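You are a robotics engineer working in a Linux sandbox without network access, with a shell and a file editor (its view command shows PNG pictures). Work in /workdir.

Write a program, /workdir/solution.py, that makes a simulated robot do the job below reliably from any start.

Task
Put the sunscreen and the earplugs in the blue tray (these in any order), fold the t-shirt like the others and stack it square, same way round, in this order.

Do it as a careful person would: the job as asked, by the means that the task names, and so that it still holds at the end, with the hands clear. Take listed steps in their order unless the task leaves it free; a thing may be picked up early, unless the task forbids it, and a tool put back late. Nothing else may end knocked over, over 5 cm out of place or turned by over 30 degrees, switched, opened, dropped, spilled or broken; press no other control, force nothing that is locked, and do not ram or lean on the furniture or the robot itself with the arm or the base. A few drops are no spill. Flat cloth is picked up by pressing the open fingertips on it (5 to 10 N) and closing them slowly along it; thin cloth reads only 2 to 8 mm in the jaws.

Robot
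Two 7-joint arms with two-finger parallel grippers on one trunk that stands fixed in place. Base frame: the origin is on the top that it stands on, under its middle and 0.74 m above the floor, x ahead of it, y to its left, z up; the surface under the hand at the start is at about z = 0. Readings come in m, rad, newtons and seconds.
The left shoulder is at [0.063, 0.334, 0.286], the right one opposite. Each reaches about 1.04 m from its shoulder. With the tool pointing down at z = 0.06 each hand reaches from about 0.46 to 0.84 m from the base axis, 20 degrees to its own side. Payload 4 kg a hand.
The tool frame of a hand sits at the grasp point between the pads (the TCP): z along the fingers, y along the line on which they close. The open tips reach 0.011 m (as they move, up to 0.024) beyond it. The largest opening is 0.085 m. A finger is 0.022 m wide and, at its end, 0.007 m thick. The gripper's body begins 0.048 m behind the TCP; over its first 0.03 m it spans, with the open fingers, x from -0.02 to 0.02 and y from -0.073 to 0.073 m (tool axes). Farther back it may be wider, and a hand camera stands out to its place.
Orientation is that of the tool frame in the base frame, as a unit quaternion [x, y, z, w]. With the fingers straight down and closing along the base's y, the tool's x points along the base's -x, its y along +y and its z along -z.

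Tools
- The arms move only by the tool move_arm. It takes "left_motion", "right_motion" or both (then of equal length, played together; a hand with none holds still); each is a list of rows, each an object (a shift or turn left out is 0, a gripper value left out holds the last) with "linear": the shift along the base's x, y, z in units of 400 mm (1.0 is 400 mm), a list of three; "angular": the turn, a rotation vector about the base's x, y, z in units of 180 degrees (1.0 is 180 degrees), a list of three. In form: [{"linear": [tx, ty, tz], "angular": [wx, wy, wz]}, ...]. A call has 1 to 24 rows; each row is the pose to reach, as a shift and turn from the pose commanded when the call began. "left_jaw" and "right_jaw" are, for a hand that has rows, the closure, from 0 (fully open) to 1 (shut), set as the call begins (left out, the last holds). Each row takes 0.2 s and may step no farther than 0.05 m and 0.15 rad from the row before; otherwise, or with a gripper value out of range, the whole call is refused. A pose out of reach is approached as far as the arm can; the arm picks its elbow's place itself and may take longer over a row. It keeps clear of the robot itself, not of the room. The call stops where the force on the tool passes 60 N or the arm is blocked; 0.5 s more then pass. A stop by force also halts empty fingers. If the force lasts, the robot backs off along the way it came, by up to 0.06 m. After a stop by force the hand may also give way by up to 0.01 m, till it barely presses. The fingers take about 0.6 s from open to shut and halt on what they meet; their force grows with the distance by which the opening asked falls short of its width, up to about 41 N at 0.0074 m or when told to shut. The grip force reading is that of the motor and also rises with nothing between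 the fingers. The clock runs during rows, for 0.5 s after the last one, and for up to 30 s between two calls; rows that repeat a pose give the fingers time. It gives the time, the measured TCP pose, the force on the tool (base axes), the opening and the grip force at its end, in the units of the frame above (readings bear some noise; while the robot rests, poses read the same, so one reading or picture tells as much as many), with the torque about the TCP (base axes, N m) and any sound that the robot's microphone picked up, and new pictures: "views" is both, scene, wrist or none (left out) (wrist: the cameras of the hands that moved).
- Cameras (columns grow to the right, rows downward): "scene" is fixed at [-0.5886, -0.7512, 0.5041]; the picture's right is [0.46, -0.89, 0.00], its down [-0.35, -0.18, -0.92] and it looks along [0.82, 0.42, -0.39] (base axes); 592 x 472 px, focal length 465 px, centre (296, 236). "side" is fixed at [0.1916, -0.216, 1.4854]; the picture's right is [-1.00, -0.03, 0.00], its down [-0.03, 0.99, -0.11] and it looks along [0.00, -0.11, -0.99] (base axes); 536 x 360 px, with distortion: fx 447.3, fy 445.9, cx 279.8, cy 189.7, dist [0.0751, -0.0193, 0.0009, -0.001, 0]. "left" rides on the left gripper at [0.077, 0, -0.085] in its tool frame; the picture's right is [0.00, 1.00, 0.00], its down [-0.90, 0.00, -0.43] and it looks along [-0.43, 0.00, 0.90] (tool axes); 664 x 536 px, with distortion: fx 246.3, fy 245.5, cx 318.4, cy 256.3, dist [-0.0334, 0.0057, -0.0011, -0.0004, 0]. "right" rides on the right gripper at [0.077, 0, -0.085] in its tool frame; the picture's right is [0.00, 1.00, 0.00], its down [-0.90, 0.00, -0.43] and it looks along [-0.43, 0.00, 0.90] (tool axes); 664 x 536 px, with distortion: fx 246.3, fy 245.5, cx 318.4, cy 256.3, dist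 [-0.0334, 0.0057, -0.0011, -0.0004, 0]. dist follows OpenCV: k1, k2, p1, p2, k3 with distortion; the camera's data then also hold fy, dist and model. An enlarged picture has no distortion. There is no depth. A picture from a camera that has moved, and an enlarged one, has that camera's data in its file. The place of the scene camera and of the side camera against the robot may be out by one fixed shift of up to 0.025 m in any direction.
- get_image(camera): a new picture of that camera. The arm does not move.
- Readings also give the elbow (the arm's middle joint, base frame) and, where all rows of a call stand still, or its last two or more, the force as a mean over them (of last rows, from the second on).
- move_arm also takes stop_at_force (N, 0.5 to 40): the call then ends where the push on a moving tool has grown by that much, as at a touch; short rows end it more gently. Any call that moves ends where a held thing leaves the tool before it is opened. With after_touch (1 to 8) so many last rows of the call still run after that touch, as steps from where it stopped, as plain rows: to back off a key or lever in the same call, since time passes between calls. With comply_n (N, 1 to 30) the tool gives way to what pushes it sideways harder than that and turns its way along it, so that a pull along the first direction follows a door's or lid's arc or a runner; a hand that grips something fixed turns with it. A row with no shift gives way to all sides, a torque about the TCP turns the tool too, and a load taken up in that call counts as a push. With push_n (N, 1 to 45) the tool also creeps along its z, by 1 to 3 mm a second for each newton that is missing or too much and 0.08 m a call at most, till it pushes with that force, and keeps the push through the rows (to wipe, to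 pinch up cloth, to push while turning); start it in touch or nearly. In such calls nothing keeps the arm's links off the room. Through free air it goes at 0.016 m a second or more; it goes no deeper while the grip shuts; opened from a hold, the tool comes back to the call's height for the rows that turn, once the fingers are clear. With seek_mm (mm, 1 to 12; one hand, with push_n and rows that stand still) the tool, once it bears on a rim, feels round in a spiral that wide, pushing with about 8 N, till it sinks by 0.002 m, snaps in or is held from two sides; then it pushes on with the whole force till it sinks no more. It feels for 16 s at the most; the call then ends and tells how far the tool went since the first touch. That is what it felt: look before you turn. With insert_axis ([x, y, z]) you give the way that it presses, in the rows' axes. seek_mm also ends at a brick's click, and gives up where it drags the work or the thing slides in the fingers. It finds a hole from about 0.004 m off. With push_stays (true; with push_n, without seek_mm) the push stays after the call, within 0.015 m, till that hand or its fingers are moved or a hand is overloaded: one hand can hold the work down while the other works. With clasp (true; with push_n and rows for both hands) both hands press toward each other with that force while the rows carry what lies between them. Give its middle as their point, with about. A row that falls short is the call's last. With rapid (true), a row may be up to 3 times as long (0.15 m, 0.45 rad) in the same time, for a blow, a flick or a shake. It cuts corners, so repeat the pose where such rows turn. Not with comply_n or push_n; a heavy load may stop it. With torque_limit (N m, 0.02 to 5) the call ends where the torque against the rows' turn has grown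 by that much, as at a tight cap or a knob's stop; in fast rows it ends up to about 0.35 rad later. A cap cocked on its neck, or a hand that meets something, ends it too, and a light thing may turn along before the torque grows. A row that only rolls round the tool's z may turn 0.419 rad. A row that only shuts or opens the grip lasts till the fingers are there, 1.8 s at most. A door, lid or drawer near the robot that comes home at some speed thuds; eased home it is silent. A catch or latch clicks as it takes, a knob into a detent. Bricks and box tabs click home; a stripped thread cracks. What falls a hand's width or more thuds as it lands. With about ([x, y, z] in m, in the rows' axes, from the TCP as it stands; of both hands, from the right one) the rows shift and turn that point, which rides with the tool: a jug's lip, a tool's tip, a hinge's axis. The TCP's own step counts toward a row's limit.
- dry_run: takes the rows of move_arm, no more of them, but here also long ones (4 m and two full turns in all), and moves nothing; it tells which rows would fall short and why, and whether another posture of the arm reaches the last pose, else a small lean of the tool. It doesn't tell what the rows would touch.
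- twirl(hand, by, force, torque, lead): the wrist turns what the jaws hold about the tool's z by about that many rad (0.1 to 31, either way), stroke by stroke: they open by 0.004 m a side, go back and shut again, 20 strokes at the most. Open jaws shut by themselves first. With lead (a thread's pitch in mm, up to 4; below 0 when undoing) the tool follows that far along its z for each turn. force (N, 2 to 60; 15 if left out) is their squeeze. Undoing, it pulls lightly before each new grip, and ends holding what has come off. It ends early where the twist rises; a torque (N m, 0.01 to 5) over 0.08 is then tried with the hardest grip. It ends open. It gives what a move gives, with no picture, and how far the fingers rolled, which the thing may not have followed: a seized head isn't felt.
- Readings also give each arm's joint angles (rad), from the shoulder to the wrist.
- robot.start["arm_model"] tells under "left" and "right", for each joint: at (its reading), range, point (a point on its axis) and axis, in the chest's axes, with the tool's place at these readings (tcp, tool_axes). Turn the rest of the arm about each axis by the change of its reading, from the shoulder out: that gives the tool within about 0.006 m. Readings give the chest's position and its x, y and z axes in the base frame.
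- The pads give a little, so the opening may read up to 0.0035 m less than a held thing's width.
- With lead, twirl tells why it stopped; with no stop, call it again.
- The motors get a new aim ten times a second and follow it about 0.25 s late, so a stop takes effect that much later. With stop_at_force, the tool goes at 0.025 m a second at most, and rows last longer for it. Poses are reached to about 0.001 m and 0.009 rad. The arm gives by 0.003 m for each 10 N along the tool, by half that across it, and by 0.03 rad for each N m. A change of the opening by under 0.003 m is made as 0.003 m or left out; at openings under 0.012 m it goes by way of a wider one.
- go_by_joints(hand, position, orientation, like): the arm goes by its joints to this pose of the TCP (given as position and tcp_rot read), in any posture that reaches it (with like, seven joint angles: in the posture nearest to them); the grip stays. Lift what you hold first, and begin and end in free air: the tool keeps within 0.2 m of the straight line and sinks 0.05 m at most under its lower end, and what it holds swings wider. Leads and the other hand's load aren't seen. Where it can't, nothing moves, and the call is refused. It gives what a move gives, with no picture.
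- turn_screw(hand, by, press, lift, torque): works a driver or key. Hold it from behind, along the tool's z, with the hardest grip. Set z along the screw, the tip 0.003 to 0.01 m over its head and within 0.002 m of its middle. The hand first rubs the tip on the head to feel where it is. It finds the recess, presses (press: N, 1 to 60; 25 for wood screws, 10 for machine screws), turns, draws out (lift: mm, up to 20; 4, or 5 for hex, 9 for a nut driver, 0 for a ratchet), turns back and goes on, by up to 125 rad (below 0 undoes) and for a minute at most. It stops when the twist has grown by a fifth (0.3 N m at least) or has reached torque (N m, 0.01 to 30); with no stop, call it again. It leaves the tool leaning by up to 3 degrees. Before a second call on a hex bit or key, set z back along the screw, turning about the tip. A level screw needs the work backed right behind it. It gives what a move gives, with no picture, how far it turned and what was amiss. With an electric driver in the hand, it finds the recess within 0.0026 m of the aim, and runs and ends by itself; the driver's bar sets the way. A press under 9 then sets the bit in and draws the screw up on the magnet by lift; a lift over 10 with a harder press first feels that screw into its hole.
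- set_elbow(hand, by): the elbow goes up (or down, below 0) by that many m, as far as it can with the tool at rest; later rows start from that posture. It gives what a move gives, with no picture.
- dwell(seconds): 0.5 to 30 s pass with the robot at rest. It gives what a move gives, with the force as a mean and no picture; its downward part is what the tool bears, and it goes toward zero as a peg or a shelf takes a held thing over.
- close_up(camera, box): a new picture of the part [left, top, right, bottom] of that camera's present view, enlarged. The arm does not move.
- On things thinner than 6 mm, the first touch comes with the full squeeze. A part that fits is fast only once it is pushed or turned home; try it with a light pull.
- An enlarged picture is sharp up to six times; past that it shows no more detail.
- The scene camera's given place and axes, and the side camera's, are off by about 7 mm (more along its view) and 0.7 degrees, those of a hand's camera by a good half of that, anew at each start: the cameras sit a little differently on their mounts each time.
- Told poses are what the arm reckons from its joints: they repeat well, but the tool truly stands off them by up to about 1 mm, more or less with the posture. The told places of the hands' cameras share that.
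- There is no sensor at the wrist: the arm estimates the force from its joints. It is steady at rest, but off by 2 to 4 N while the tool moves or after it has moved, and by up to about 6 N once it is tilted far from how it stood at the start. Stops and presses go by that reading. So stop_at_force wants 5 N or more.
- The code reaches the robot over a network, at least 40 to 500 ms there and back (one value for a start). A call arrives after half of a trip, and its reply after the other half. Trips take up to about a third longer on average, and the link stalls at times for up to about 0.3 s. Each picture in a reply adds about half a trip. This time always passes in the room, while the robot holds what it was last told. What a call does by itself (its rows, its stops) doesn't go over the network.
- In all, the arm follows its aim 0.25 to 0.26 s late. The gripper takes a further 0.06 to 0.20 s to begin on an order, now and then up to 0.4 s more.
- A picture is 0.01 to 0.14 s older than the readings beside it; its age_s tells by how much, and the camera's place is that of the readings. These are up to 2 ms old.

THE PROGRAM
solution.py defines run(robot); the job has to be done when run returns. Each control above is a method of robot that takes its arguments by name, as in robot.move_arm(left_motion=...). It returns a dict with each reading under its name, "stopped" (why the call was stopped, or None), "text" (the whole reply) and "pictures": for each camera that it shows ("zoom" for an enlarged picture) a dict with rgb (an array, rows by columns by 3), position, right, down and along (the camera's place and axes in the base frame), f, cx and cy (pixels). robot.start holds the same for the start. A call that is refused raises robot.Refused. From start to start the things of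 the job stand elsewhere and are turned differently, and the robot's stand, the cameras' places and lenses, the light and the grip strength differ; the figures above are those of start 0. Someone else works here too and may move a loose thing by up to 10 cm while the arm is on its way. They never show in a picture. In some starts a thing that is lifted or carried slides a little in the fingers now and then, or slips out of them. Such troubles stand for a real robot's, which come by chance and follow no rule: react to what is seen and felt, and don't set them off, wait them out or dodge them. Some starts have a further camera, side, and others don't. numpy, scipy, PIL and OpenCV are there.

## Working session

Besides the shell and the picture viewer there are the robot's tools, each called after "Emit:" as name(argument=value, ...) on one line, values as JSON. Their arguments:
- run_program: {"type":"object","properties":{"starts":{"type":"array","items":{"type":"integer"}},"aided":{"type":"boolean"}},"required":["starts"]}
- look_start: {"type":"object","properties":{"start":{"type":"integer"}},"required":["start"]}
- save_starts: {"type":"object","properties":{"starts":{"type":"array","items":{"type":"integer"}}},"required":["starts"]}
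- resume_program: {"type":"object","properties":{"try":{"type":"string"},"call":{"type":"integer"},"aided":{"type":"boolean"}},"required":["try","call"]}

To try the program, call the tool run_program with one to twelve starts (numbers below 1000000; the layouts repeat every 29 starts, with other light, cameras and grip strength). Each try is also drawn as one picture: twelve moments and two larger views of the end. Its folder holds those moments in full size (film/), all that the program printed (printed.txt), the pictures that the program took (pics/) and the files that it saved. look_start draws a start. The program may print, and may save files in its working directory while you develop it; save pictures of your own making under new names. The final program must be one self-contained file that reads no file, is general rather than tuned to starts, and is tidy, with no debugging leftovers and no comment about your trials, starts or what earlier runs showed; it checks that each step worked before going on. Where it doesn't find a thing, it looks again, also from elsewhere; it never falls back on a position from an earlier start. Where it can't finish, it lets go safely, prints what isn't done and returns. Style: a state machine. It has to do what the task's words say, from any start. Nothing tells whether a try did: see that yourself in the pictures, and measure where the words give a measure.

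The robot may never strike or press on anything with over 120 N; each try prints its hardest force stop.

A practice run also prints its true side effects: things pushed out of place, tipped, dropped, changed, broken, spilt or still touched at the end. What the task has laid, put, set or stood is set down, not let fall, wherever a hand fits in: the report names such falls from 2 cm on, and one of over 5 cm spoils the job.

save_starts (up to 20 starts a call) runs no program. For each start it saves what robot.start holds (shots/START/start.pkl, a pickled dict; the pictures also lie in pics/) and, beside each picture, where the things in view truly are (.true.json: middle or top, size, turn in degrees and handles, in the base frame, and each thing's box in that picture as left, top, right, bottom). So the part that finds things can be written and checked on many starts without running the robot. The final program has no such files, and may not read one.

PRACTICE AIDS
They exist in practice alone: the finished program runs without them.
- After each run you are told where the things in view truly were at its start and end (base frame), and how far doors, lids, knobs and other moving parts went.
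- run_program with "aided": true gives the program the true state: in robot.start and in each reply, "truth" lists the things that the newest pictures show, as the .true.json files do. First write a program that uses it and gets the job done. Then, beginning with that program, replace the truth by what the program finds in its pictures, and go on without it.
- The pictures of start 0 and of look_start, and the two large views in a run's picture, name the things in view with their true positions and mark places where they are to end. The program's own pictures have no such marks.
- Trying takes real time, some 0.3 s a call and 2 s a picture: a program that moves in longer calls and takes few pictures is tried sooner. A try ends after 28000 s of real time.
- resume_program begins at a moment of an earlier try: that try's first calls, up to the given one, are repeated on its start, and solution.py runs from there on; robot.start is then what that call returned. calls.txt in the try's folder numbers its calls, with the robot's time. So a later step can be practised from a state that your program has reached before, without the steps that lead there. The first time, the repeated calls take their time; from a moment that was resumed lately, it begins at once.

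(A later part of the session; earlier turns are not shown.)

Emit:
run_program(starts=[23,10,18,2,20,6,0,7,8,11,25,17])

```text
start 23: the program crashed; ended at 23 s after 14 calls; force stops 0; side effects: none; picture: runs/012_start23/film.png
truly, at the start (base frame, m): sunscreen middle [0.008, 0.213, 0.056], turned 94.0 degrees; blue tray top [0.44, -0.33, 0.004], turned 90.0 degrees; earplugs middle [0.233, -0.234, 0.023], turned 128.0 degrees; orange t-shirt middle [0.434, 0.14, 0.011], its own corners (two of the hem, then the upper outer ends) [[0.662, -0.144, 0.002], [0.64, 0.333, 0.001], [0.32, 0.507, 0.009], [0.351, -0.182, 0.001]], the middle of its top edge [0.238, 0.174, 0.002], 65% lying open; blue tray middle [0.44, -0.33, 0.02], turned 90.0 degrees
truly, at the end (base frame, m): sunscreen middle [0.008, 0.213, 0.056], turned 94.0 degrees; blue tray top [0.44, -0.33, 0.004], turned 90.0 degrees; earplugs middle [0.233, -0.234, 0.023], turned 128.0 degrees; orange t-shirt middle [0.434, 0.14, 0.011], its own corners (two of the hem, then the upper outer ends) [[0.662, -0.144, 0.002], [0.64, 0.333, 0.001], [0.32, 0.507, 0.009], [0.351, -0.182, 0.001]], the middle of its top edge [0.238, 0.174, 0.002], 65% lying open; blue tray middle [0.44, -0.33, 0.02], turned 90.0 degrees
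variant 5 wall 01:40:57
{'span': 0.18, 'cut': 0.38, 'op': 0.06, 'force': 8, 'spread': 9, 'start': 0.03, 'hem': 0.027, 'sh': 0.026}
Traceback (most recent call last):
  File "solution.py", line 946, in run
    state = state()
  File "solution.py", line 783, in survey
    self.mounts = calibrate([View(hand, picture, np.zeros(6)) for hand, picture in pictures])
                             ~~~~^^^^^^^^^^^^^^^^^^^^^^^^^^^^
  File "solution.py", line 319, in __init__
    self.dist = vec(*(picture.get('dist') or (0,) * 5))
                      ^^^^^^^^^^^^^^^^^^^^^^^^^^^^^^^
ValueError: The truth value of an array with more than one element is ambiguous. Use a.any() or a.all()

start 10: the program crashed; ended at 27 s after 14 calls; force stops 0; side effects: none; picture: runs/012_start10/film.png
truly, at the start (base frame, m): sunscreen middle [0.027, 0.188, 0.056], turned 127.0 degrees; blue tray top [0.44, -0.33, 0.004], turned 90.0 degrees; earplugs middle [0.173, -0.218, 0.023], turned 42.0 degrees; orange t-shirt middle [0.396, 0.137, 0.011], its own corners (two of the hem, then the upper outer ends) [[0.625, -0.146, 0.002], [0.601, 0.331, 0.001], [0.281, 0.504, 0.009], [0.314, -0.185, 0.001]], the middle of its top edge [0.199, 0.171, 0.002], 65% lying open; blue tray middle [0.44, -0.33, 0.02], turned 90.0 degrees
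truly, at the end (base frame, m): sunscreen middle [0.027, 0.188, 0.056], turned 127.0 degrees; blue tray top [0.44, -0.33, 0.004], turned 90.0 degrees; earplugs middle [0.173, -0.218, 0.023], turned 42.0 degrees; orange t-shirt middle [0.396, 0.137, 0.011], its own corners (two of the hem, then the upper outer ends) [[0.625, -0.146, 0.002], [0.601, 0.331, 0.001], [0.281, 0.504, 0.009], [0.314, -0.185, 0.001]], the middle of its top edge [0.199, 0.171, 0.002], 65% lying open; blue tray middle [0.44, -0.33, 0.02], turned 90.0 degrees
variant 3 wall 01:40:57
{'span': 0.14, 'cut': 0.38, 'op': 0.06, 'force': 8, 'spread': 18, 'start': 0.03, 'hem': 0.027, 'sh': 0.026}
Traceback (most recent call last):
  File "solution.py", line 946, in run
    state = state()
  File "solution.py", line 783, in survey
    self.mounts = calibrate([View(hand, picture, np.zeros(6)) for hand, picture in pictures])
                             ~~~~^^^^^^^^^^^^^^^^^^^^^^^^^^^^
  File "solution.py", line 319, in __init__
    self.dist = vec(*(picture.get('dist') or (0,) * 5))
                      ^^^^^^^^^^^^^^^^^^^^^^^^^^^^^^^
ValueError: The truth value of an array with more than one element is ambiguous. Use a.any() or a.all()

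start 18: the program crashed; ended at 24 s after 14 calls; force stops 0; side effects: none; picture: runs/012_start18/film.png
truly, at the start (base frame, m): sunscreen middle [0.153, 0.155, 0.056], turned 80.0 degrees; blue tray top [0.44, -0.33, 0.004], turned 90.0 degrees; earplugs middle [0.081, 0.061, 0.023], turned -14.0 degrees; orange t-shirt middle [0.404, 0.13, 0.011], its own corners (two of the hem, then the upper outer ends) [[0.638, -0.149, 0.002], [0.606, 0.328, 0.001], [0.282, 0.495, 0.009], [0.328, -0.194, 0.001]], the middle of its top edge [0.207, 0.16, 0.002], 65% lying open; blue tray middle [0.44, -0.33, 0.02], turned 90.0 degrees
truly, at the end (base frame, m): sunscreen middle [0.153, 0.155, 0.056], turned 80.0 degrees; blue tray top [0.44, -0.33, 0.004], turned 90.0 degrees; earplugs middle [0.081, 0.061, 0.023], turned -14.0 degrees; orange t-shirt middle [0.404, 0.13, 0.011], its own corners (two of the hem, then the upper outer ends) [[0.638, -0.149, 0.002], [0.606, 0.328, 0.001], [0.282, 0.495, 0.009], [0.328, -0.194, 0.001]], the middle of its top edge [0.207, 0.16, 0.002], 65% lying open; blue tray middle [0.44, -0.33, 0.02], turned 90.0 degrees
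variant 1 wall 01:40:56
{'span': 0.16, 'cut': 0.38, 'op': 0.06, 'force': 8, 'spread': 13, 'start': 0.03, 'hem': 0.027, 'sh': 0.026}
Traceback (most recent call last):
  File "solution.py", line 946, in run
    state = state()
  File "solution.py", line 783, in survey
    self.mounts = calibrate([View(hand, picture, np.zeros(6)) for hand, picture in pictures])
                             ~~~~^^^^^^^^^^^^^^^^^^^^^^^^^^^^
  File "solution.py", line 319, in __init__
    self.dist = vec(*(picture.get('dist') or (0,) * 5))
                      ^^^^^^^^^^^^^^^^^^^^^^^^^^^^^^^
ValueError: The truth value of an array with more than one element is ambiguous. Use a.any() or a.all()

start 2: the program crashed; ended at 32 s after 14 calls; force stops 0; side effects: none; picture: runs/012_start2/film.png
truly, at the start (base frame, m): sunscreen middle [0.059, -0.099, 0.056], turned 32.0 degrees; blue tray top [0.44, -0.43, 0.004], turned 90.0 degrees; earplugs middle [0.181, -0.278, 0.023], turned 151.0 degrees; orange t-shirt middle [0.433, 0.035, 0.011], its own corners (two of the hem, then the upper outer ends) [[0.665, -0.246, 0.002], [0.637, 0.231, 0.001], [0.315, 0.401, 0.009], [0.354, -0.288, 0.001]], the middle of its top edge [0.236, 0.067, 0.002], 65% lying open; blue tray middle [0.44, -0.43, 0.02], turned 90.0 degrees; padlock middle [0.08, -0.17, 0.008], turned -93.0 degrees
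truly, at the end (base frame, m): sunscreen middle [0.059, -0.099, 0.056], turned 32.0 degrees; blue tray top [0.44, -0.43, 0.004], turned 90.0 degrees; earplugs middle [0.181, -0.278, 0.023], turned 151.0 degrees; orange t-shirt middle [0.433, 0.035, 0.011], its own corners (two of the hem, then the upper outer ends) [[0.665, -0.246, 0.002], [0.637, 0.231, 0.001], [0.315, 0.401, 0.009], [0.354, -0.288, 0.001]], the middle of its top edge [0.236, 0.067, 0.002], 65% lying open; blue tray middle [0.44, -0.43, 0.02], turned 90.0 degrees; folded orange t-shirt middle [0.469, 0.633, 0.029], turned 99.0 degrees
variant 8 wall 01:41:30
{'span': 0.18, 'cut': 0.38, 'op': 0.06, 'force': 8, 'spread': 9, 'start': 0.03, 'hem': 0.027, 'sh': 0.026}
Traceback (most recent call last):
  File "solution.py", line 946, in run
    state = state()
  File "solution.py", line 783, in survey
    self.mounts = calibrate([View(hand, picture, np.zeros(6)) for hand, picture in pictures])
                             ~~~~^^^^^^^^^^^^^^^^^^^^^^^^^^^^
  File "solution.py", line 319, in __init__
    self.dist = vec(*(picture.get('dist') or (0,) * 5))
                      ^^^^^^^^^^^^^^^^^^^^^^^^^^^^^^^
ValueError: The truth value of an array with more than one element is ambiguous. Use a.any() or a.all()

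start 20: the program crashed; ended at 27 s after 14 calls; force stops 0; side effects: none; picture: runs/012_start20/film.png
truly, at the start (base frame, m): sunscreen middle [0.04, 0.106, 0.056], turned 115.0 degrees; blue tray top [0.44, -0.33, 0.004], turned 90.0 degrees; earplugs middle [0.01, -0.218, 0.023], turned -114.0 degrees; orange t-shirt middle [0.415, 0.121, 0.011], its own corners (two of the hem, then the upper outer ends) [[0.664, -0.144, 0.002], [0.604, 0.329, 0.001], [0.272, 0.478, 0.009], [0.357, -0.207, 0.001]], the middle of its top edge [0.216, 0.139, 0.002], 66% lying open; blue tray middle [0.44, -0.33, 0.02], turned 90.0 degrees
truly, at the end (base frame, m): sunscreen middle [0.04, 0.106, 0.056], turned 115.0 degrees; blue tray top [0.44, -0.33, 0.004], turned 90.0 degrees; earplugs middle [0.01, -0.218, 0.023], turned -114.0 degrees; orange t-shirt middle [0.415, 0.121, 0.011], its own corners (two of the hem, then the upper outer ends) [[0.664, -0.144, 0.002], [0.604, 0.329, 0.001], [0.272, 0.478, 0.009], [0.357, -0.207, 0.001]], the middle of its top edge [0.216, 0.139, 0.002], 66% lying open; blue tray middle [0.44, -0.33, 0.02], turned 90.0 degrees
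variant 10 wall 01:41:33
{'span': 0.16, 'cut': 0.38, 'op': 0.06, 'force': 8, 'spread': 13, 'start': 0.03, 'hem': 0.027, 'sh': 0.026}
Traceback (most recent call last):
  File "solution.py", line 946, in run
    state = state()
  File "solution.py", line 783, in survey
    self.mounts = calibrate([View(hand, picture, np.zeros(6)) for hand, picture in pictures])
                             ~~~~^^^^^^^^^^^^^^^^^^^^^^^^^^^^
  File "solution.py", line 319, in __init__
    self.dist = vec(*(picture.get('dist') or (0,) * 5))
                      ^^^^^^^^^^^^^^^^^^^^^^^^^^^^^^^
ValueError: The truth value of an array with more than one element is ambiguous. Use a.any() or a.all()

start 6: the program crashed; ended at 31 s after 14 calls; force stops 0; side effects: none; picture: runs/012_start6/film.png
truly, at the start (base frame, m): sunscreen middle [0.088, 0.222, 0.056], turned -18.0 degrees; blue tray top [0.44, -0.43, 0.004], turned 90.0 degrees; earplugs middle [0.112, -0.066, 0.023], turned 114.0 degrees; orange t-shirt middle [0.441, 0.028, 0.011], its own corners (two of the hem, then the upper outer ends) [[0.672, -0.252, 0.002], [0.643, 0.225, 0.001], [0.321, 0.394, 0.009], [0.362, -0.295, 0.001]], the middle of its top edge [0.243, 0.06, 0.002], 65% lying open; blue tray middle [0.44, -0.43, 0.02], turned 90.0 degrees
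truly, at the end (base frame, m): sunscreen middle [0.088, 0.222, 0.056], turned -18.0 degrees; blue tray top [0.44, -0.43, 0.004], turned 90.0 degrees; earplugs middle [0.112, -0.066, 0.023], turned 114.0 degrees; orange t-shirt middle [0.441, 0.028, 0.011], its own corners (two of the hem, then the upper outer ends) [[0.672, -0.252, 0.002], [0.643, 0.225, 0.001], [0.321, 0.394, 0.009], [0.362, -0.295, 0.001]], the middle of its top edge [0.243, 0.06, 0.002], 65% lying open; blue tray middle [0.44, -0.43, 0.02], turned 90.0 degrees; folded orange t-shirt middle [0.365, 0.62, 0.029], turned 94.0 degrees; folded orange t-shirt middle [0.37, 0.626, 0.01], turned 91.0 degrees
variant 9 wall 01:41:33
{'span': 0.14, 'cut': 0.38, 'op': 0.06, 'force': 8, 'spread': 18, 'start': 0.03, 'hem': 0.027, 'sh': 0.026}
Traceback (most recent call last):
  File "solution.py", line 946, in run
    state = state()
  File "solution.py", line 783, in survey
    self.mounts = calibrate([View(hand, picture, np.zeros(6)) for hand, picture in pictures])
                             ~~~~^^^^^^^^^^^^^^^^^^^^^^^^^^^^
  File "solution.py", line 319, in __init__
    self.dist = vec(*(picture.get('dist') or (0,) * 5))
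                      ^^^^^^^^^^^^^^^^^^^^^^^^^^^^^^^
ValueError: The truth value of an array with more than one element is ambiguous. Use a.any() or a.all()

start 0: the program crashed; ended at 30 s after 14 calls; force stops 0; side effects: none; picture: runs/012_start0/film.png
truly, at the start (base frame, m): sunscreen middle [0.085, -0.174, 0.056], turned 50.0 degrees; blue tray top [0.44, -0.73, 0.004], turned 90.0 degrees; earplugs middle [0.081, -0.612, 0.023], turned 139.0 degrees; orange t-shirt middle [0.414, -0.278, 0.011], its own corners (two of the hem, then the upper outer ends) [[0.64, -0.563, 0.002], [0.62, -0.086, 0.001], [0.301, 0.089, 0.009], [0.329, -0.6, 0.001]], the middle of its top edge [0.217, -0.243, 0.002], 65% lying open; blue tray middle [0.44, -0.73, 0.02], turned 90.0 degrees; folded orange t-shirt middle [0.365, 0.308, 0.029], turned 92.0 degrees
truly, at the end (base frame, m): sunscreen middle [0.085, -0.174, 0.056], turned 50.0 degrees; blue tray top [0.44, -0.73, 0.004], turned 90.0 degrees; earplugs middle [0.081, -0.612, 0.023], turned 139.0 degrees; orange t-shirt middle [0.414, -0.278, 0.011], its own corners (two of the hem, then the upper outer ends) [[0.64, -0.563, 0.002], [0.62, -0.086, 0.001], [0.301, 0.089, 0.009], [0.329, -0.6, 0.001]], the middle of its top edge [0.217, -0.243, 0.002], 65% lying open; folded orange t-shirt middle [0.365, 0.308, 0.029], turned 92.0 degrees; folded orange t-shirt middle [0.37, 0.314, 0.01], turned 90.0 degrees; blue tray middle [0.44, -0.73, 0.02], turned 90.0 degrees; padlock middle [0.08, -0.47, 0.008], turned -93.0 degrees
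variant 6 wall 01:41:27
{'span': 0.14, 'cut': 0.38, 'op': 0.06, 'force': 8, 'spread': 18, 'start': 0.03, 'hem': 0.027, 'sh': 0.026}
Traceback (most recent call last):
  File "solution.py", line 946, in run
    state = state()
  File "solution.py", line 783, in survey
    self.mounts = calibrate([View(hand, picture, np.zeros(6)) for hand, picture in pictures])
                             ~~~~^^^^^^^^^^^^^^^^^^^^^^^^^^^^
  File "solution.py", line 319, in __init__
    self.dist = vec(*(picture.get('dist') or (0,) * 5))
                      ^^^^^^^^^^^^^^^^^^^^^^^^^^^^^^^
ValueError: The truth value of an array with more than one element is ambiguous. Use a.any() or a.all()

start 7: the program crashed; ended at 24 s after 14 calls; force stops 0; side effects: none; picture: runs/012_start7/film.png
truly, at the start (base frame, m): sunscreen middle [0.125, -0.085, 0.056], turned 172.0 degrees; blue tray top [0.44, -0.68, 0.004], turned 90.0 degrees; earplugs middle [0.07, -0.534, 0.023], turned 156.0 degrees; orange t-shirt middle [0.417, -0.202, 0.011], its own corners (two of the hem, then the upper outer ends) [[0.656, -0.477, 0.002], [0.614, -0.001, 0.002], [0.288, 0.16, 0.009], [0.347, -0.528, 0.001]], the middle of its top edge [0.218, -0.176, 0.002], 66% lying open; folded orange t-shirt middle [0.377, 0.365, 0.029], turned 100.0 degrees
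truly, at the end (base frame, m): sunscreen middle [0.125, -0.085, 0.056], turned 172.0 degrees; blue tray top [0.44, -0.68, 0.004], turned 90.0 degrees; earplugs middle [0.07, -0.534, 0.023], turned 156.0 degrees; orange t-shirt middle [0.417, -0.202, 0.011], its own corners (two of the hem, then the upper outer ends) [[0.656, -0.477, 0.002], [0.614, -0.001, 0.002], [0.288, 0.16, 0.009], [0.347, -0.528, 0.001]], the middle of its top edge [0.218, -0.176, 0.002], 66% lying open; folded orange t-shirt middle [0.377, 0.365, 0.029], turned 100.0 degrees; folded orange t-shirt middle [0.382, 0.372, 0.01], turned 97.0 degrees; blue tray middle [0.44, -0.68, 0.02], turned 90.0 degrees; padlock middle [0.08, -0.42, 0.008], turned -93.0 degrees
variant 7 wall 01:41:29
{'span': 0.16, 'cut': 0.38, 'op': 0.06, 'force': 8, 'spread': 13, 'start': 0.03, 'hem': 0.027, 'sh': 0.026}
Traceback (most recent call last):
  File "solution.py", line 946, in run
    state = state()
  File "solution.py", line 783, in survey
    self.mounts = calibrate([View(hand, picture, np.zeros(6)) for hand, picture in pictures])
                             ~~~~^^^^^^^^^^^^^^^^^^^^^^^^^^^^
  File "solution.py", line 319, in __init__
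    self.dist = vec(*(picture.get('dist') or (0,) * 5))
                      ^^^^^^^^^^^^^^^^^^^^^^^^^^^^^^^
ValueError: The truth value of an array with more than one element is ambiguous. Use a.any() or a.all()

start 8: the program crashed; ended at 27 s after 14 calls; force stops 0; side effects: none; picture: runs/012_start8/film.png
truly, at the start (base frame, m): sunscreen middle [0.04, -0.235, 0.056], turned -150.0 degrees; blue tray top [0.39, -0.68, 0.004], turned 90.0 degrees; earplugs middle [0.057, -0.75, 0.023], turned -5.0 degrees; orange t-shirt middle [0.367, -0.202, 0.011], its own corners (two of the hem, then the upper outer ends) [[0.606, -0.476, 0.002], [0.564, 0.0, 0.002], [0.237, 0.16, 0.009], [0.297, -0.528, 0.001]], the middle of its top edge [0.168, -0.176, 0.002], 66% lying open; blue tray middle [0.39, -0.68, 0.02], turned 90.0 degrees
truly, at the end (base frame, m): sunscreen middle [0.04, -0.235, 0.056], turned -150.0 degrees; blue tray top [0.39, -0.68, 0.004], turned 90.0 degrees; earplugs middle [0.057, -0.75, 0.023], turned -5.0 degrees; orange t-shirt middle [0.367, -0.202, 0.011], its own corners (two of the hem, then the upper outer ends) [[0.606, -0.476, 0.002], [0.564, 0.0, 0.002], [0.237, 0.16, 0.009], [0.297, -0.528, 0.001]], the middle of its top edge [0.168, -0.176, 0.002], 66% lying open; folded orange t-shirt middle [0.392, 0.384, 0.029], turned 87.0 degrees; blue tray middle [0.39, -0.68, 0.02], turned 90.0 degrees; folded orange t-shirt middle [0.398, 0.389, 0.01], turned 84.0 degrees; padlock middle [0.03, -0.42, 0.008], turned -93.0 degrees
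variant 2 wall 01:40:56
{'span': 0.18, 'cut': 0.38, 'op': 0.06, 'force': 8, 'spread': 9, 'start': 0.03, 'hem': 0.027, 'sh': 0.026}
Traceback (most recent call last):
  File "solution.py", line 946, in run
    state = state()
  File "solution.py", line 783, in survey
    self.mounts = calibrate([View(hand, picture, np.zeros(6)) for hand, picture in pictures])
                             ~~~~^^^^^^^^^^^^^^^^^^^^^^^^^^^^
  File "solution.py", line 319, in __init__
    self.dist = vec(*(picture.get('dist') or (0,) * 5))
                      ^^^^^^^^^^^^^^^^^^^^^^^^^^^^^^^
ValueError: The truth value of an array with more than one element is ambiguous. Use a.any() or a.all()

start 11: the program crashed; ended at 23 s after 14 calls; force stops 0; side effects: none; picture: runs/012_start11/film.png
truly, at the start (base frame, m): sunscreen middle [0.17, -0.387, 0.056], turned 78.0 degrees; blue tray top [0.44, -0.73, 0.004], turned 90.0 degrees; earplugs middle [0.107, -0.592, 0.023], turned -154.0 degrees; orange t-shirt middle [0.417, -0.252, 0.011], its own corners (two of the hem, then the upper outer ends) [[0.656, -0.526, 0.002], [0.614, -0.05, 0.002], [0.287, 0.11, 0.009], [0.347, -0.578, 0.001]], the middle of its top edge [0.218, -0.226, 0.002], 66% lying open; padlock middle [0.08, -0.47, 0.008], turned -93.0 degrees; folded orange t-shirt middle [0.438, 0.328, 0.029], turned 96.0 degrees; folded orange t-shirt middle [0.442, 0.334, 0.01], turned 93.0 degrees
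truly, at the end (base frame, m): sunscreen middle [0.17, -0.387, 0.056], turned 78.0 degrees; blue tray top [0.44, -0.73, 0.004], turned 90.0 degrees; earplugs middle [0.107, -0.592, 0.023], turned -154.0 degrees; orange t-shirt middle [0.417, -0.252, 0.011], its own corners (two of the hem, then the upper outer ends) [[0.656, -0.526, 0.002], [0.614, -0.05, 0.002], [0.287, 0.11, 0.009], [0.347, -0.578, 0.001]], the middle of its top edge [0.218, -0.226, 0.002], 66% lying open; folded orange t-shirt middle [0.438, 0.328, 0.029], turned 96.0 degrees; folded orange t-shirt middle [0.442, 0.334, 0.01], turned 93.0 degrees; blue tray middle [0.44, -0.73, 0.02], turned 90.0 degrees; padlock middle [0.08, -0.47, 0.008], turned -93.0 degrees
variant 4 wall 01:40:57
{'span': 0.16, 'cut': 0.38, 'op': 0.06, 'force': 8, 'spread': 13, 'start': 0.03, 'hem': 0.027, 'sh': 0.026}
Traceback (most recent call last):
  File "solution.py", line 946, in run
    state = state()
  File "solution.py", line 783, in survey
    self.mounts = calibrate([View(hand, picture, np.zeros(6)) for hand, picture in pictures])
                             ~~~~^^^^^^^^^^^^^^^^^^^^^^^^^^^^
  File "solution.py", line 319, in __init__
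    self.dist = vec(*(picture.get('dist') or (0,) * 5))
                      ^^^^^^^^^^^^^^^^^^^^^^^^^^^^^^^
ValueError: The truth value of an array with more than one element is ambiguous. Use a.any() or a.all()

start 25: the program crashed; ended at 28 s after 14 calls; force stops 0; side effects: none; picture: runs/012_start25/film.png
truly, at the start (base frame, m): sunscreen middle [0.072, -0.633, 0.056], turned -28.0 degrees; blue tray top [0.39, -0.78, 0.004], turned 90.0 degrees; earplugs middle [0.072, -0.723, 0.023], turned 24.0 degrees; orange t-shirt middle [0.375, -0.318, 0.011], its own corners (two of the hem, then the upper outer ends) [[0.613, -0.593, 0.002], [0.573, -0.117, 0.001], [0.246, 0.044, 0.009], [0.304, -0.644, 0.001]], the middle of its top edge [0.177, -0.292, 0.002], 65% lying open; blue tray middle [0.39, -0.78, 0.02], turned 90.0 degrees; folded orange t-shirt middle [0.338, 0.236, 0.029], turned 95.0 degrees; folded orange t-shirt middle [0.343, 0.242, 0.01], turned 92.0 degrees
truly, at the end (base frame, m): sunscreen middle [0.072, -0.633, 0.056], turned -28.0 degrees; blue tray top [0.39, -0.78, 0.004], turned 90.0 degrees; earplugs middle [0.072, -0.723, 0.023], turned 24.0 degrees; orange t-shirt middle [0.375, -0.318, 0.011], its own corners (two of the hem, then the upper outer ends) [[0.613, -0.593, 0.002], [0.573, -0.117, 0.001], [0.246, 0.044, 0.009], [0.304, -0.644, 0.001]], the middle of its top edge [0.177, -0.292, 0.002], 65% lying open; folded orange t-shirt middle [0.338, 0.236, 0.029], turned 95.0 degrees; folded orange t-shirt middle [0.343, 0.242, 0.01], turned 92.0 degrees; blue tray middle [0.39, -0.78, 0.02], turned 90.0 degrees; padlock middle [0.03, -0.52, 0.008], turned -93.0 degrees
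variant 0 wall 01:40:54
{'span': 0.14, 'cut': 0.38, 'op': 0.06, 'force': 8, 'spread': 18, 'start': 0.03, 'hem': 0.027, 'sh': 0.026}
Traceback (most recent call last):
  File "solution.py", line 946, in run
    state = state()
  File "solution.py", line 783, in survey
    self.mounts = calibrate([View(hand, picture, np.zeros(6)) for hand, picture in pictures])
                             ~~~~^^^^^^^^^^^^^^^^^^^^^^^^^^^^
  File "solution.py", line 319, in __init__
    self.dist = vec(*(picture.get('dist') or (0,) * 5))
                      ^^^^^^^^^^^^^^^^^^^^^^^^^^^^^^^
ValueError: The truth value of an array with more than one element is ambiguous. Use a.any() or a.all()

start 17: the program crashed; ended at 24 s after 14 calls; force stops 0; side effects: none; picture: runs/012_start17/film.png
truly, at the start (base frame, m): sunscreen middle [0.064, -0.125, 0.056], turned -117.0 degrees; blue tray top [0.44, -0.73, 0.004], turned 90.0 degrees; earplugs middle [0.107, -0.612, 0.023], turned -123.0 degrees; orange t-shirt middle [0.407, -0.26, 0.011], its own corners (two of the hem, then the upper outer ends) [[0.634, -0.545, 0.002], [0.614, -0.068, 0.001], [0.294, 0.107, 0.009], [0.323, -0.582, 0.001]], the middle of its top edge [0.211, -0.226, 0.002], 65% lying open; padlock middle [0.08, -0.47, 0.008], turned -93.0 degrees; folded orange t-shirt middle [0.449, 0.322, 0.029], turned 87.0 degrees
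truly, at the end (base frame, m): sunscreen middle [0.064, -0.125, 0.056], turned -117.0 degrees; blue tray top [0.44, -0.73, 0.004], turned 90.0 degrees; earplugs middle [0.107, -0.612, 0.023], turned -123.0 degrees; orange t-shirt middle [0.407, -0.26, 0.011], its own corners (two of the hem, then the upper outer ends) [[0.634, -0.545, 0.002], [0.614, -0.068, 0.001], [0.294, 0.107, 0.009], [0.323, -0.582, 0.001]], the middle of its top edge [0.211, -0.226, 0.002], 65% lying open; folded orange t-shirt middle [0.449, 0.322, 0.029], turned 87.0 degrees; folded orange t-shirt middle [0.455, 0.327, 0.01], turned 85.0 degrees; blue tray middle [0.44, -0.73, 0.02], turned 90.0 degrees; padlock middle [0.08, -0.47, 0.008], turned -93.0 degrees
variant 11 wall 01:41:35
{'span': 0.18, 'cut': 0.38, 'op': 0.06, 'force': 8, 'spread': 9, 'start': 0.03, 'hem': 0.027, 'sh': 0.026}
Traceback (most recent call last):
  File "solution.py", line 946, in run
    state = state()
  File "solution.py", line 783, in survey
    self.mounts = calibrate([View(hand, picture, np.zeros(6)) for hand, picture in pictures])
                             ~~~~^^^^^^^^^^^^^^^^^^^^^^^^^^^^
  File "solution.py", line 319, in __init__
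    self.dist = vec(*(picture.get('dist') or (0,) * 5))
                      ^^^^^^^^^^^^^^^^^^^^^^^^^^^^^^^
ValueError: The truth value of an array with more than one element is ambiguous. Use a.any() or a.all()
```

Emit:
run_program(starts=[23,18,0,8])

```text
start 23: the program ran to its end; ended at 171 s after 82 calls; force stops 0; side effects: none; picture: runs/013_start23/film.png
truly, at the start (base frame, m): sunscreen middle [0.008, 0.213, 0.056], turned 94.0 degrees; blue tray top [0.44, -0.33, 0.004], turned 90.0 degrees; earplugs middle [0.233, -0.234, 0.023], turned 128.0 degrees; orange t-shirt middle [0.434, 0.14, 0.011], its own corners (two of the hem, then the upper outer ends) [[0.662, -0.144, 0.002], [0.64, 0.333, 0.001], [0.32, 0.507, 0.009], [0.351, -0.182, 0.001]], the middle of its top edge [0.238, 0.174, 0.002], 65% lying open; blue tray middle [0.44, -0.33, 0.02], turned 90.0 degrees
truly, at the end (base frame, m): sunscreen middle [0.008, 0.213, 0.056], turned 94.0 degrees; blue tray top [0.44, -0.33, 0.004], turned 90.0 degrees; earplugs middle [0.233, -0.234, 0.023], turned 128.0 degrees; orange t-shirt middle [0.445, 0.635, 0.054], its own corners (two of the hem, then the upper outer ends) [[0.377, 0.593, 0.041], [0.347, 0.641, 0.053], [0.356, 0.633, 0.046], [0.347, 0.57, 0.049]], the middle of its top edge [0.256, 0.607, 0.041], 27% lying open; blue tray middle [0.44, -0.33, 0.02], turned 90.0 degrees; folded orange t-shirt middle [0.402, 0.67, 0.029], turned 99.0 degrees; folded orange t-shirt middle [0.406, 0.674, 0.01], turned 97.0 degrees
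variant 3 wall 01:44:04
{'span': 0.14, 'cut': 0.38, 'op': 0.06, 'force': 8, 'spread': 18, 'start': 0.03, 'hem': 0.027, 'sh': 0.026}
pinch [6.1, 4.5]
held [3.5, 4.5]
strip [0.696 0.283]
pushed [ 0.016 -0.044  0.   ] 2.9
pinch [7.2, 6.4]
held [7.7, 6.4]
stack [-0.001  0.023] -1.3 [0.362 0.299 0.054]

start 18: the program crashed; ended at 112 s after 55 calls; force stops 0; side effects: tee pile was pushed out of place; picture: runs/013_start18/film.png
truly, at the start (base frame, m): sunscreen middle [0.153, 0.155, 0.056], turned 80.0 degrees; blue tray top [0.44, -0.33, 0.004], turned 90.0 degrees; earplugs middle [0.081, 0.061, 0.023], turned -14.0 degrees; orange t-shirt middle [0.404, 0.13, 0.011], its own corners (two of the hem, then the upper outer ends) [[0.638, -0.149, 0.002], [0.606, 0.328, 0.001], [0.282, 0.495, 0.009], [0.328, -0.194, 0.001]], the middle of its top edge [0.207, 0.16, 0.002], 65% lying open; blue tray middle [0.44, -0.33, 0.02], turned 90.0 degrees
truly, at the end (base frame, m): sunscreen middle [0.153, 0.155, 0.056], turned 80.0 degrees; blue tray top [0.44, -0.33, 0.004], turned 90.0 degrees; earplugs middle [0.081, 0.061, 0.023], turned -14.0 degrees; orange t-shirt middle [0.515, 0.279, 0.02], its own corners (two of the hem, then the upper outer ends) [[0.559, 0.358, 0.003], [0.433, 0.34, 0.004], [0.36, 0.334, 0.006], [0.684, 0.391, 0.003]], the middle of its top edge [0.541, 0.07, 0.002], 28% lying open; folded orange t-shirt middle [0.398, 0.507, 0.029], turned 83.0 degrees
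variant 0 wall 01:43:59
{'span': 0.14, 'cut': 0.38, 'op': 0.06, 'force': 8, 'spread': 18, 'start': 0.03, 'hem': 0.027, 'sh': 0.026}
pinch [4.8, 0.0]
held [3.6, 0.0]
strip [0.79  0.342]
pushed [ 0.039 -0.128  0.   ] 22.2
Traceback (most recent call last):
  File "solution.py", line 946, in run
    state = state()
  File "solution.py", line 899, in stack
    strip = find_strip(self.look(left=self.middle + Y * 0.2, right=self.middle - Y * 0.2), pile, Y * way)
  File "solution.py", line 620, in find_strip
    low, high = np.array([(s.min(), s.max()) for s in slices if len(s) > 100]).T
    ^^^^^^^^^
ValueError: not enough values to unpack (expected 2, got 0)

start 0: the program crashed; ended at 105 s after 46 calls; force stops 0; side effects: none; picture: runs/013_start0/film.png
truly, at the start (base frame, m): sunscreen middle [0.085, -0.174, 0.056], turned 50.0 degrees; blue tray top [0.44, -0.73, 0.004], turned 90.0 degrees; earplugs middle [0.081, -0.612, 0.023], turned 139.0 degrees; orange t-shirt middle [0.414, -0.278, 0.011], its own corners (two of the hem, then the upper outer ends) [[0.64, -0.563, 0.002], [0.62, -0.086, 0.001], [0.301, 0.089, 0.009], [0.329, -0.6, 0.001]], the middle of its top edge [0.217, -0.243, 0.002], 65% lying open; blue tray middle [0.44, -0.73, 0.02], turned 90.0 degrees; folded orange t-shirt middle [0.365, 0.308, 0.029], turned 92.0 degrees
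truly, at the end (base frame, m): sunscreen middle [0.085, -0.174, 0.056], turned 50.0 degrees; blue tray top [0.44, -0.73, 0.004], turned 90.0 degrees; earplugs middle [0.081, -0.612, 0.023], turned 139.0 degrees; orange t-shirt middle [0.441, -0.455, 0.019], its own corners (two of the hem, then the upper outer ends) [[0.397, -0.584, 0.034], [0.537, -0.561, 0.001], [0.589, -0.211, 0.009], [0.445, -0.635, 0.002]], the middle of its top edge [0.283, -0.314, 0.002], 32% lying open; blue tray middle [0.44, -0.73, 0.02], turned 90.0 degrees; padlock middle [0.08, -0.47, 0.008], turned -93.0 degrees
variant 2 wall 01:44:00
{'span': 0.18, 'cut': 0.38, 'op': 0.06, 'force': 8, 'spread': 9, 'start': 0.03, 'hem': 0.027, 'sh': 0.026}
pinch [2.2, 4.3]
held [0.0, 4.7]
strip [0.457 0.317]
Traceback (most recent call last):
  File "solution.py", line 946, in run
    state = state()
  File "solution.py", line 913, in stack
    rig.go(line(middle + Z * 0.28, 0.5, 10, 0.36), line(middle + Z * 0.16, 0, 8, 0.22), line(middle + Z * 0.1, 0),
    ~~~~~~^^^^^^^^^^^^^^^^^^^^^^^^^^^^^^^^^^^^^^^^^^^^^^^^^^^^^^^^^^^^^^^^^^^^^^^^^^^^^^^^^^^^^^^^^^^^^^^^^^^^^^^^
  File "solution.py", line 201, in go
    raise Trouble('a move ended early: %s' % (self.reply['stopped'] or 'out of reach'))
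<run_path>.Trouble: a move ended early: out of reach

start 8: the program crashed; ended at 65 s after 27 calls; force stops 0; side effects: site tee is still touched; picture: runs/013_start8/film.png
truly, at the start (base frame, m): sunscreen middle [0.04, -0.235, 0.056], turned -150.0 degrees; blue tray top [0.39, -0.68, 0.004], turned 90.0 degrees; earplugs middle [0.057, -0.75, 0.023], turned -5.0 degrees; orange t-shirt middle [0.367, -0.202, 0.011], its own corners (two of the hem, then the upper outer ends) [[0.606, -0.476, 0.002], [0.564, 0.0, 0.002], [0.237, 0.16, 0.009], [0.297, -0.528, 0.001]], the middle of its top edge [0.168, -0.176, 0.002], 66% lying open; blue tray middle [0.39, -0.68, 0.02], turned 90.0 degrees
truly, at the end (base frame, m): sunscreen middle [0.04, -0.235, 0.056], turned -150.0 degrees; blue tray top [0.39, -0.68, 0.004], turned 90.0 degrees; earplugs middle [0.057, -0.75, 0.023], turned -5.0 degrees; orange t-shirt middle [0.44, -0.379, 0.146], its own corners (two of the hem, then the upper outer ends) [[0.467, -0.51, 0.474], [0.465, -0.551, 0.162], [0.43, -0.217, 0.002], [0.341, -0.41, 0.003]], the middle of its top edge [0.392, -0.184, 0.041], 14% lying open
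variant 1 wall 01:44:00
{'span': 0.16, 'cut': 0.38, 'op': 0.06, 'force': 8, 'spread': 13, 'start': 0.03, 'hem': 0.027, 'sh': 0.026}
pinch [1.7, 4.3]
Traceback (most recent call last):
  File "solution.py", line 946, in run
    state = state()
  File "solution.py", line 844, in fold_sides
    rig.go(line(start + Z * 0.12, gap + 0.03, 0), line((start + hang) / 2 + Z * 0.35, gap + 0.08, 0.3),
    ~~~~~~^^^^^^^^^^^^^^^^^^^^^^^^^^^^^^^^^^^^^^^^^^^^^^^^^^^^^^^^^^^^^^^^^^^^^^^^^^^^^^^^^^^^^^^^^^^^^
  File "solution.py", line 201, in go
    raise Trouble('a move ended early: %s' % (self.reply['stopped'] or 'out of reach'))
<run_path>.Trouble: a move ended early: stopped in row 18 (left hand): the held thing left the tool; the commanded pose is now the measured one
```

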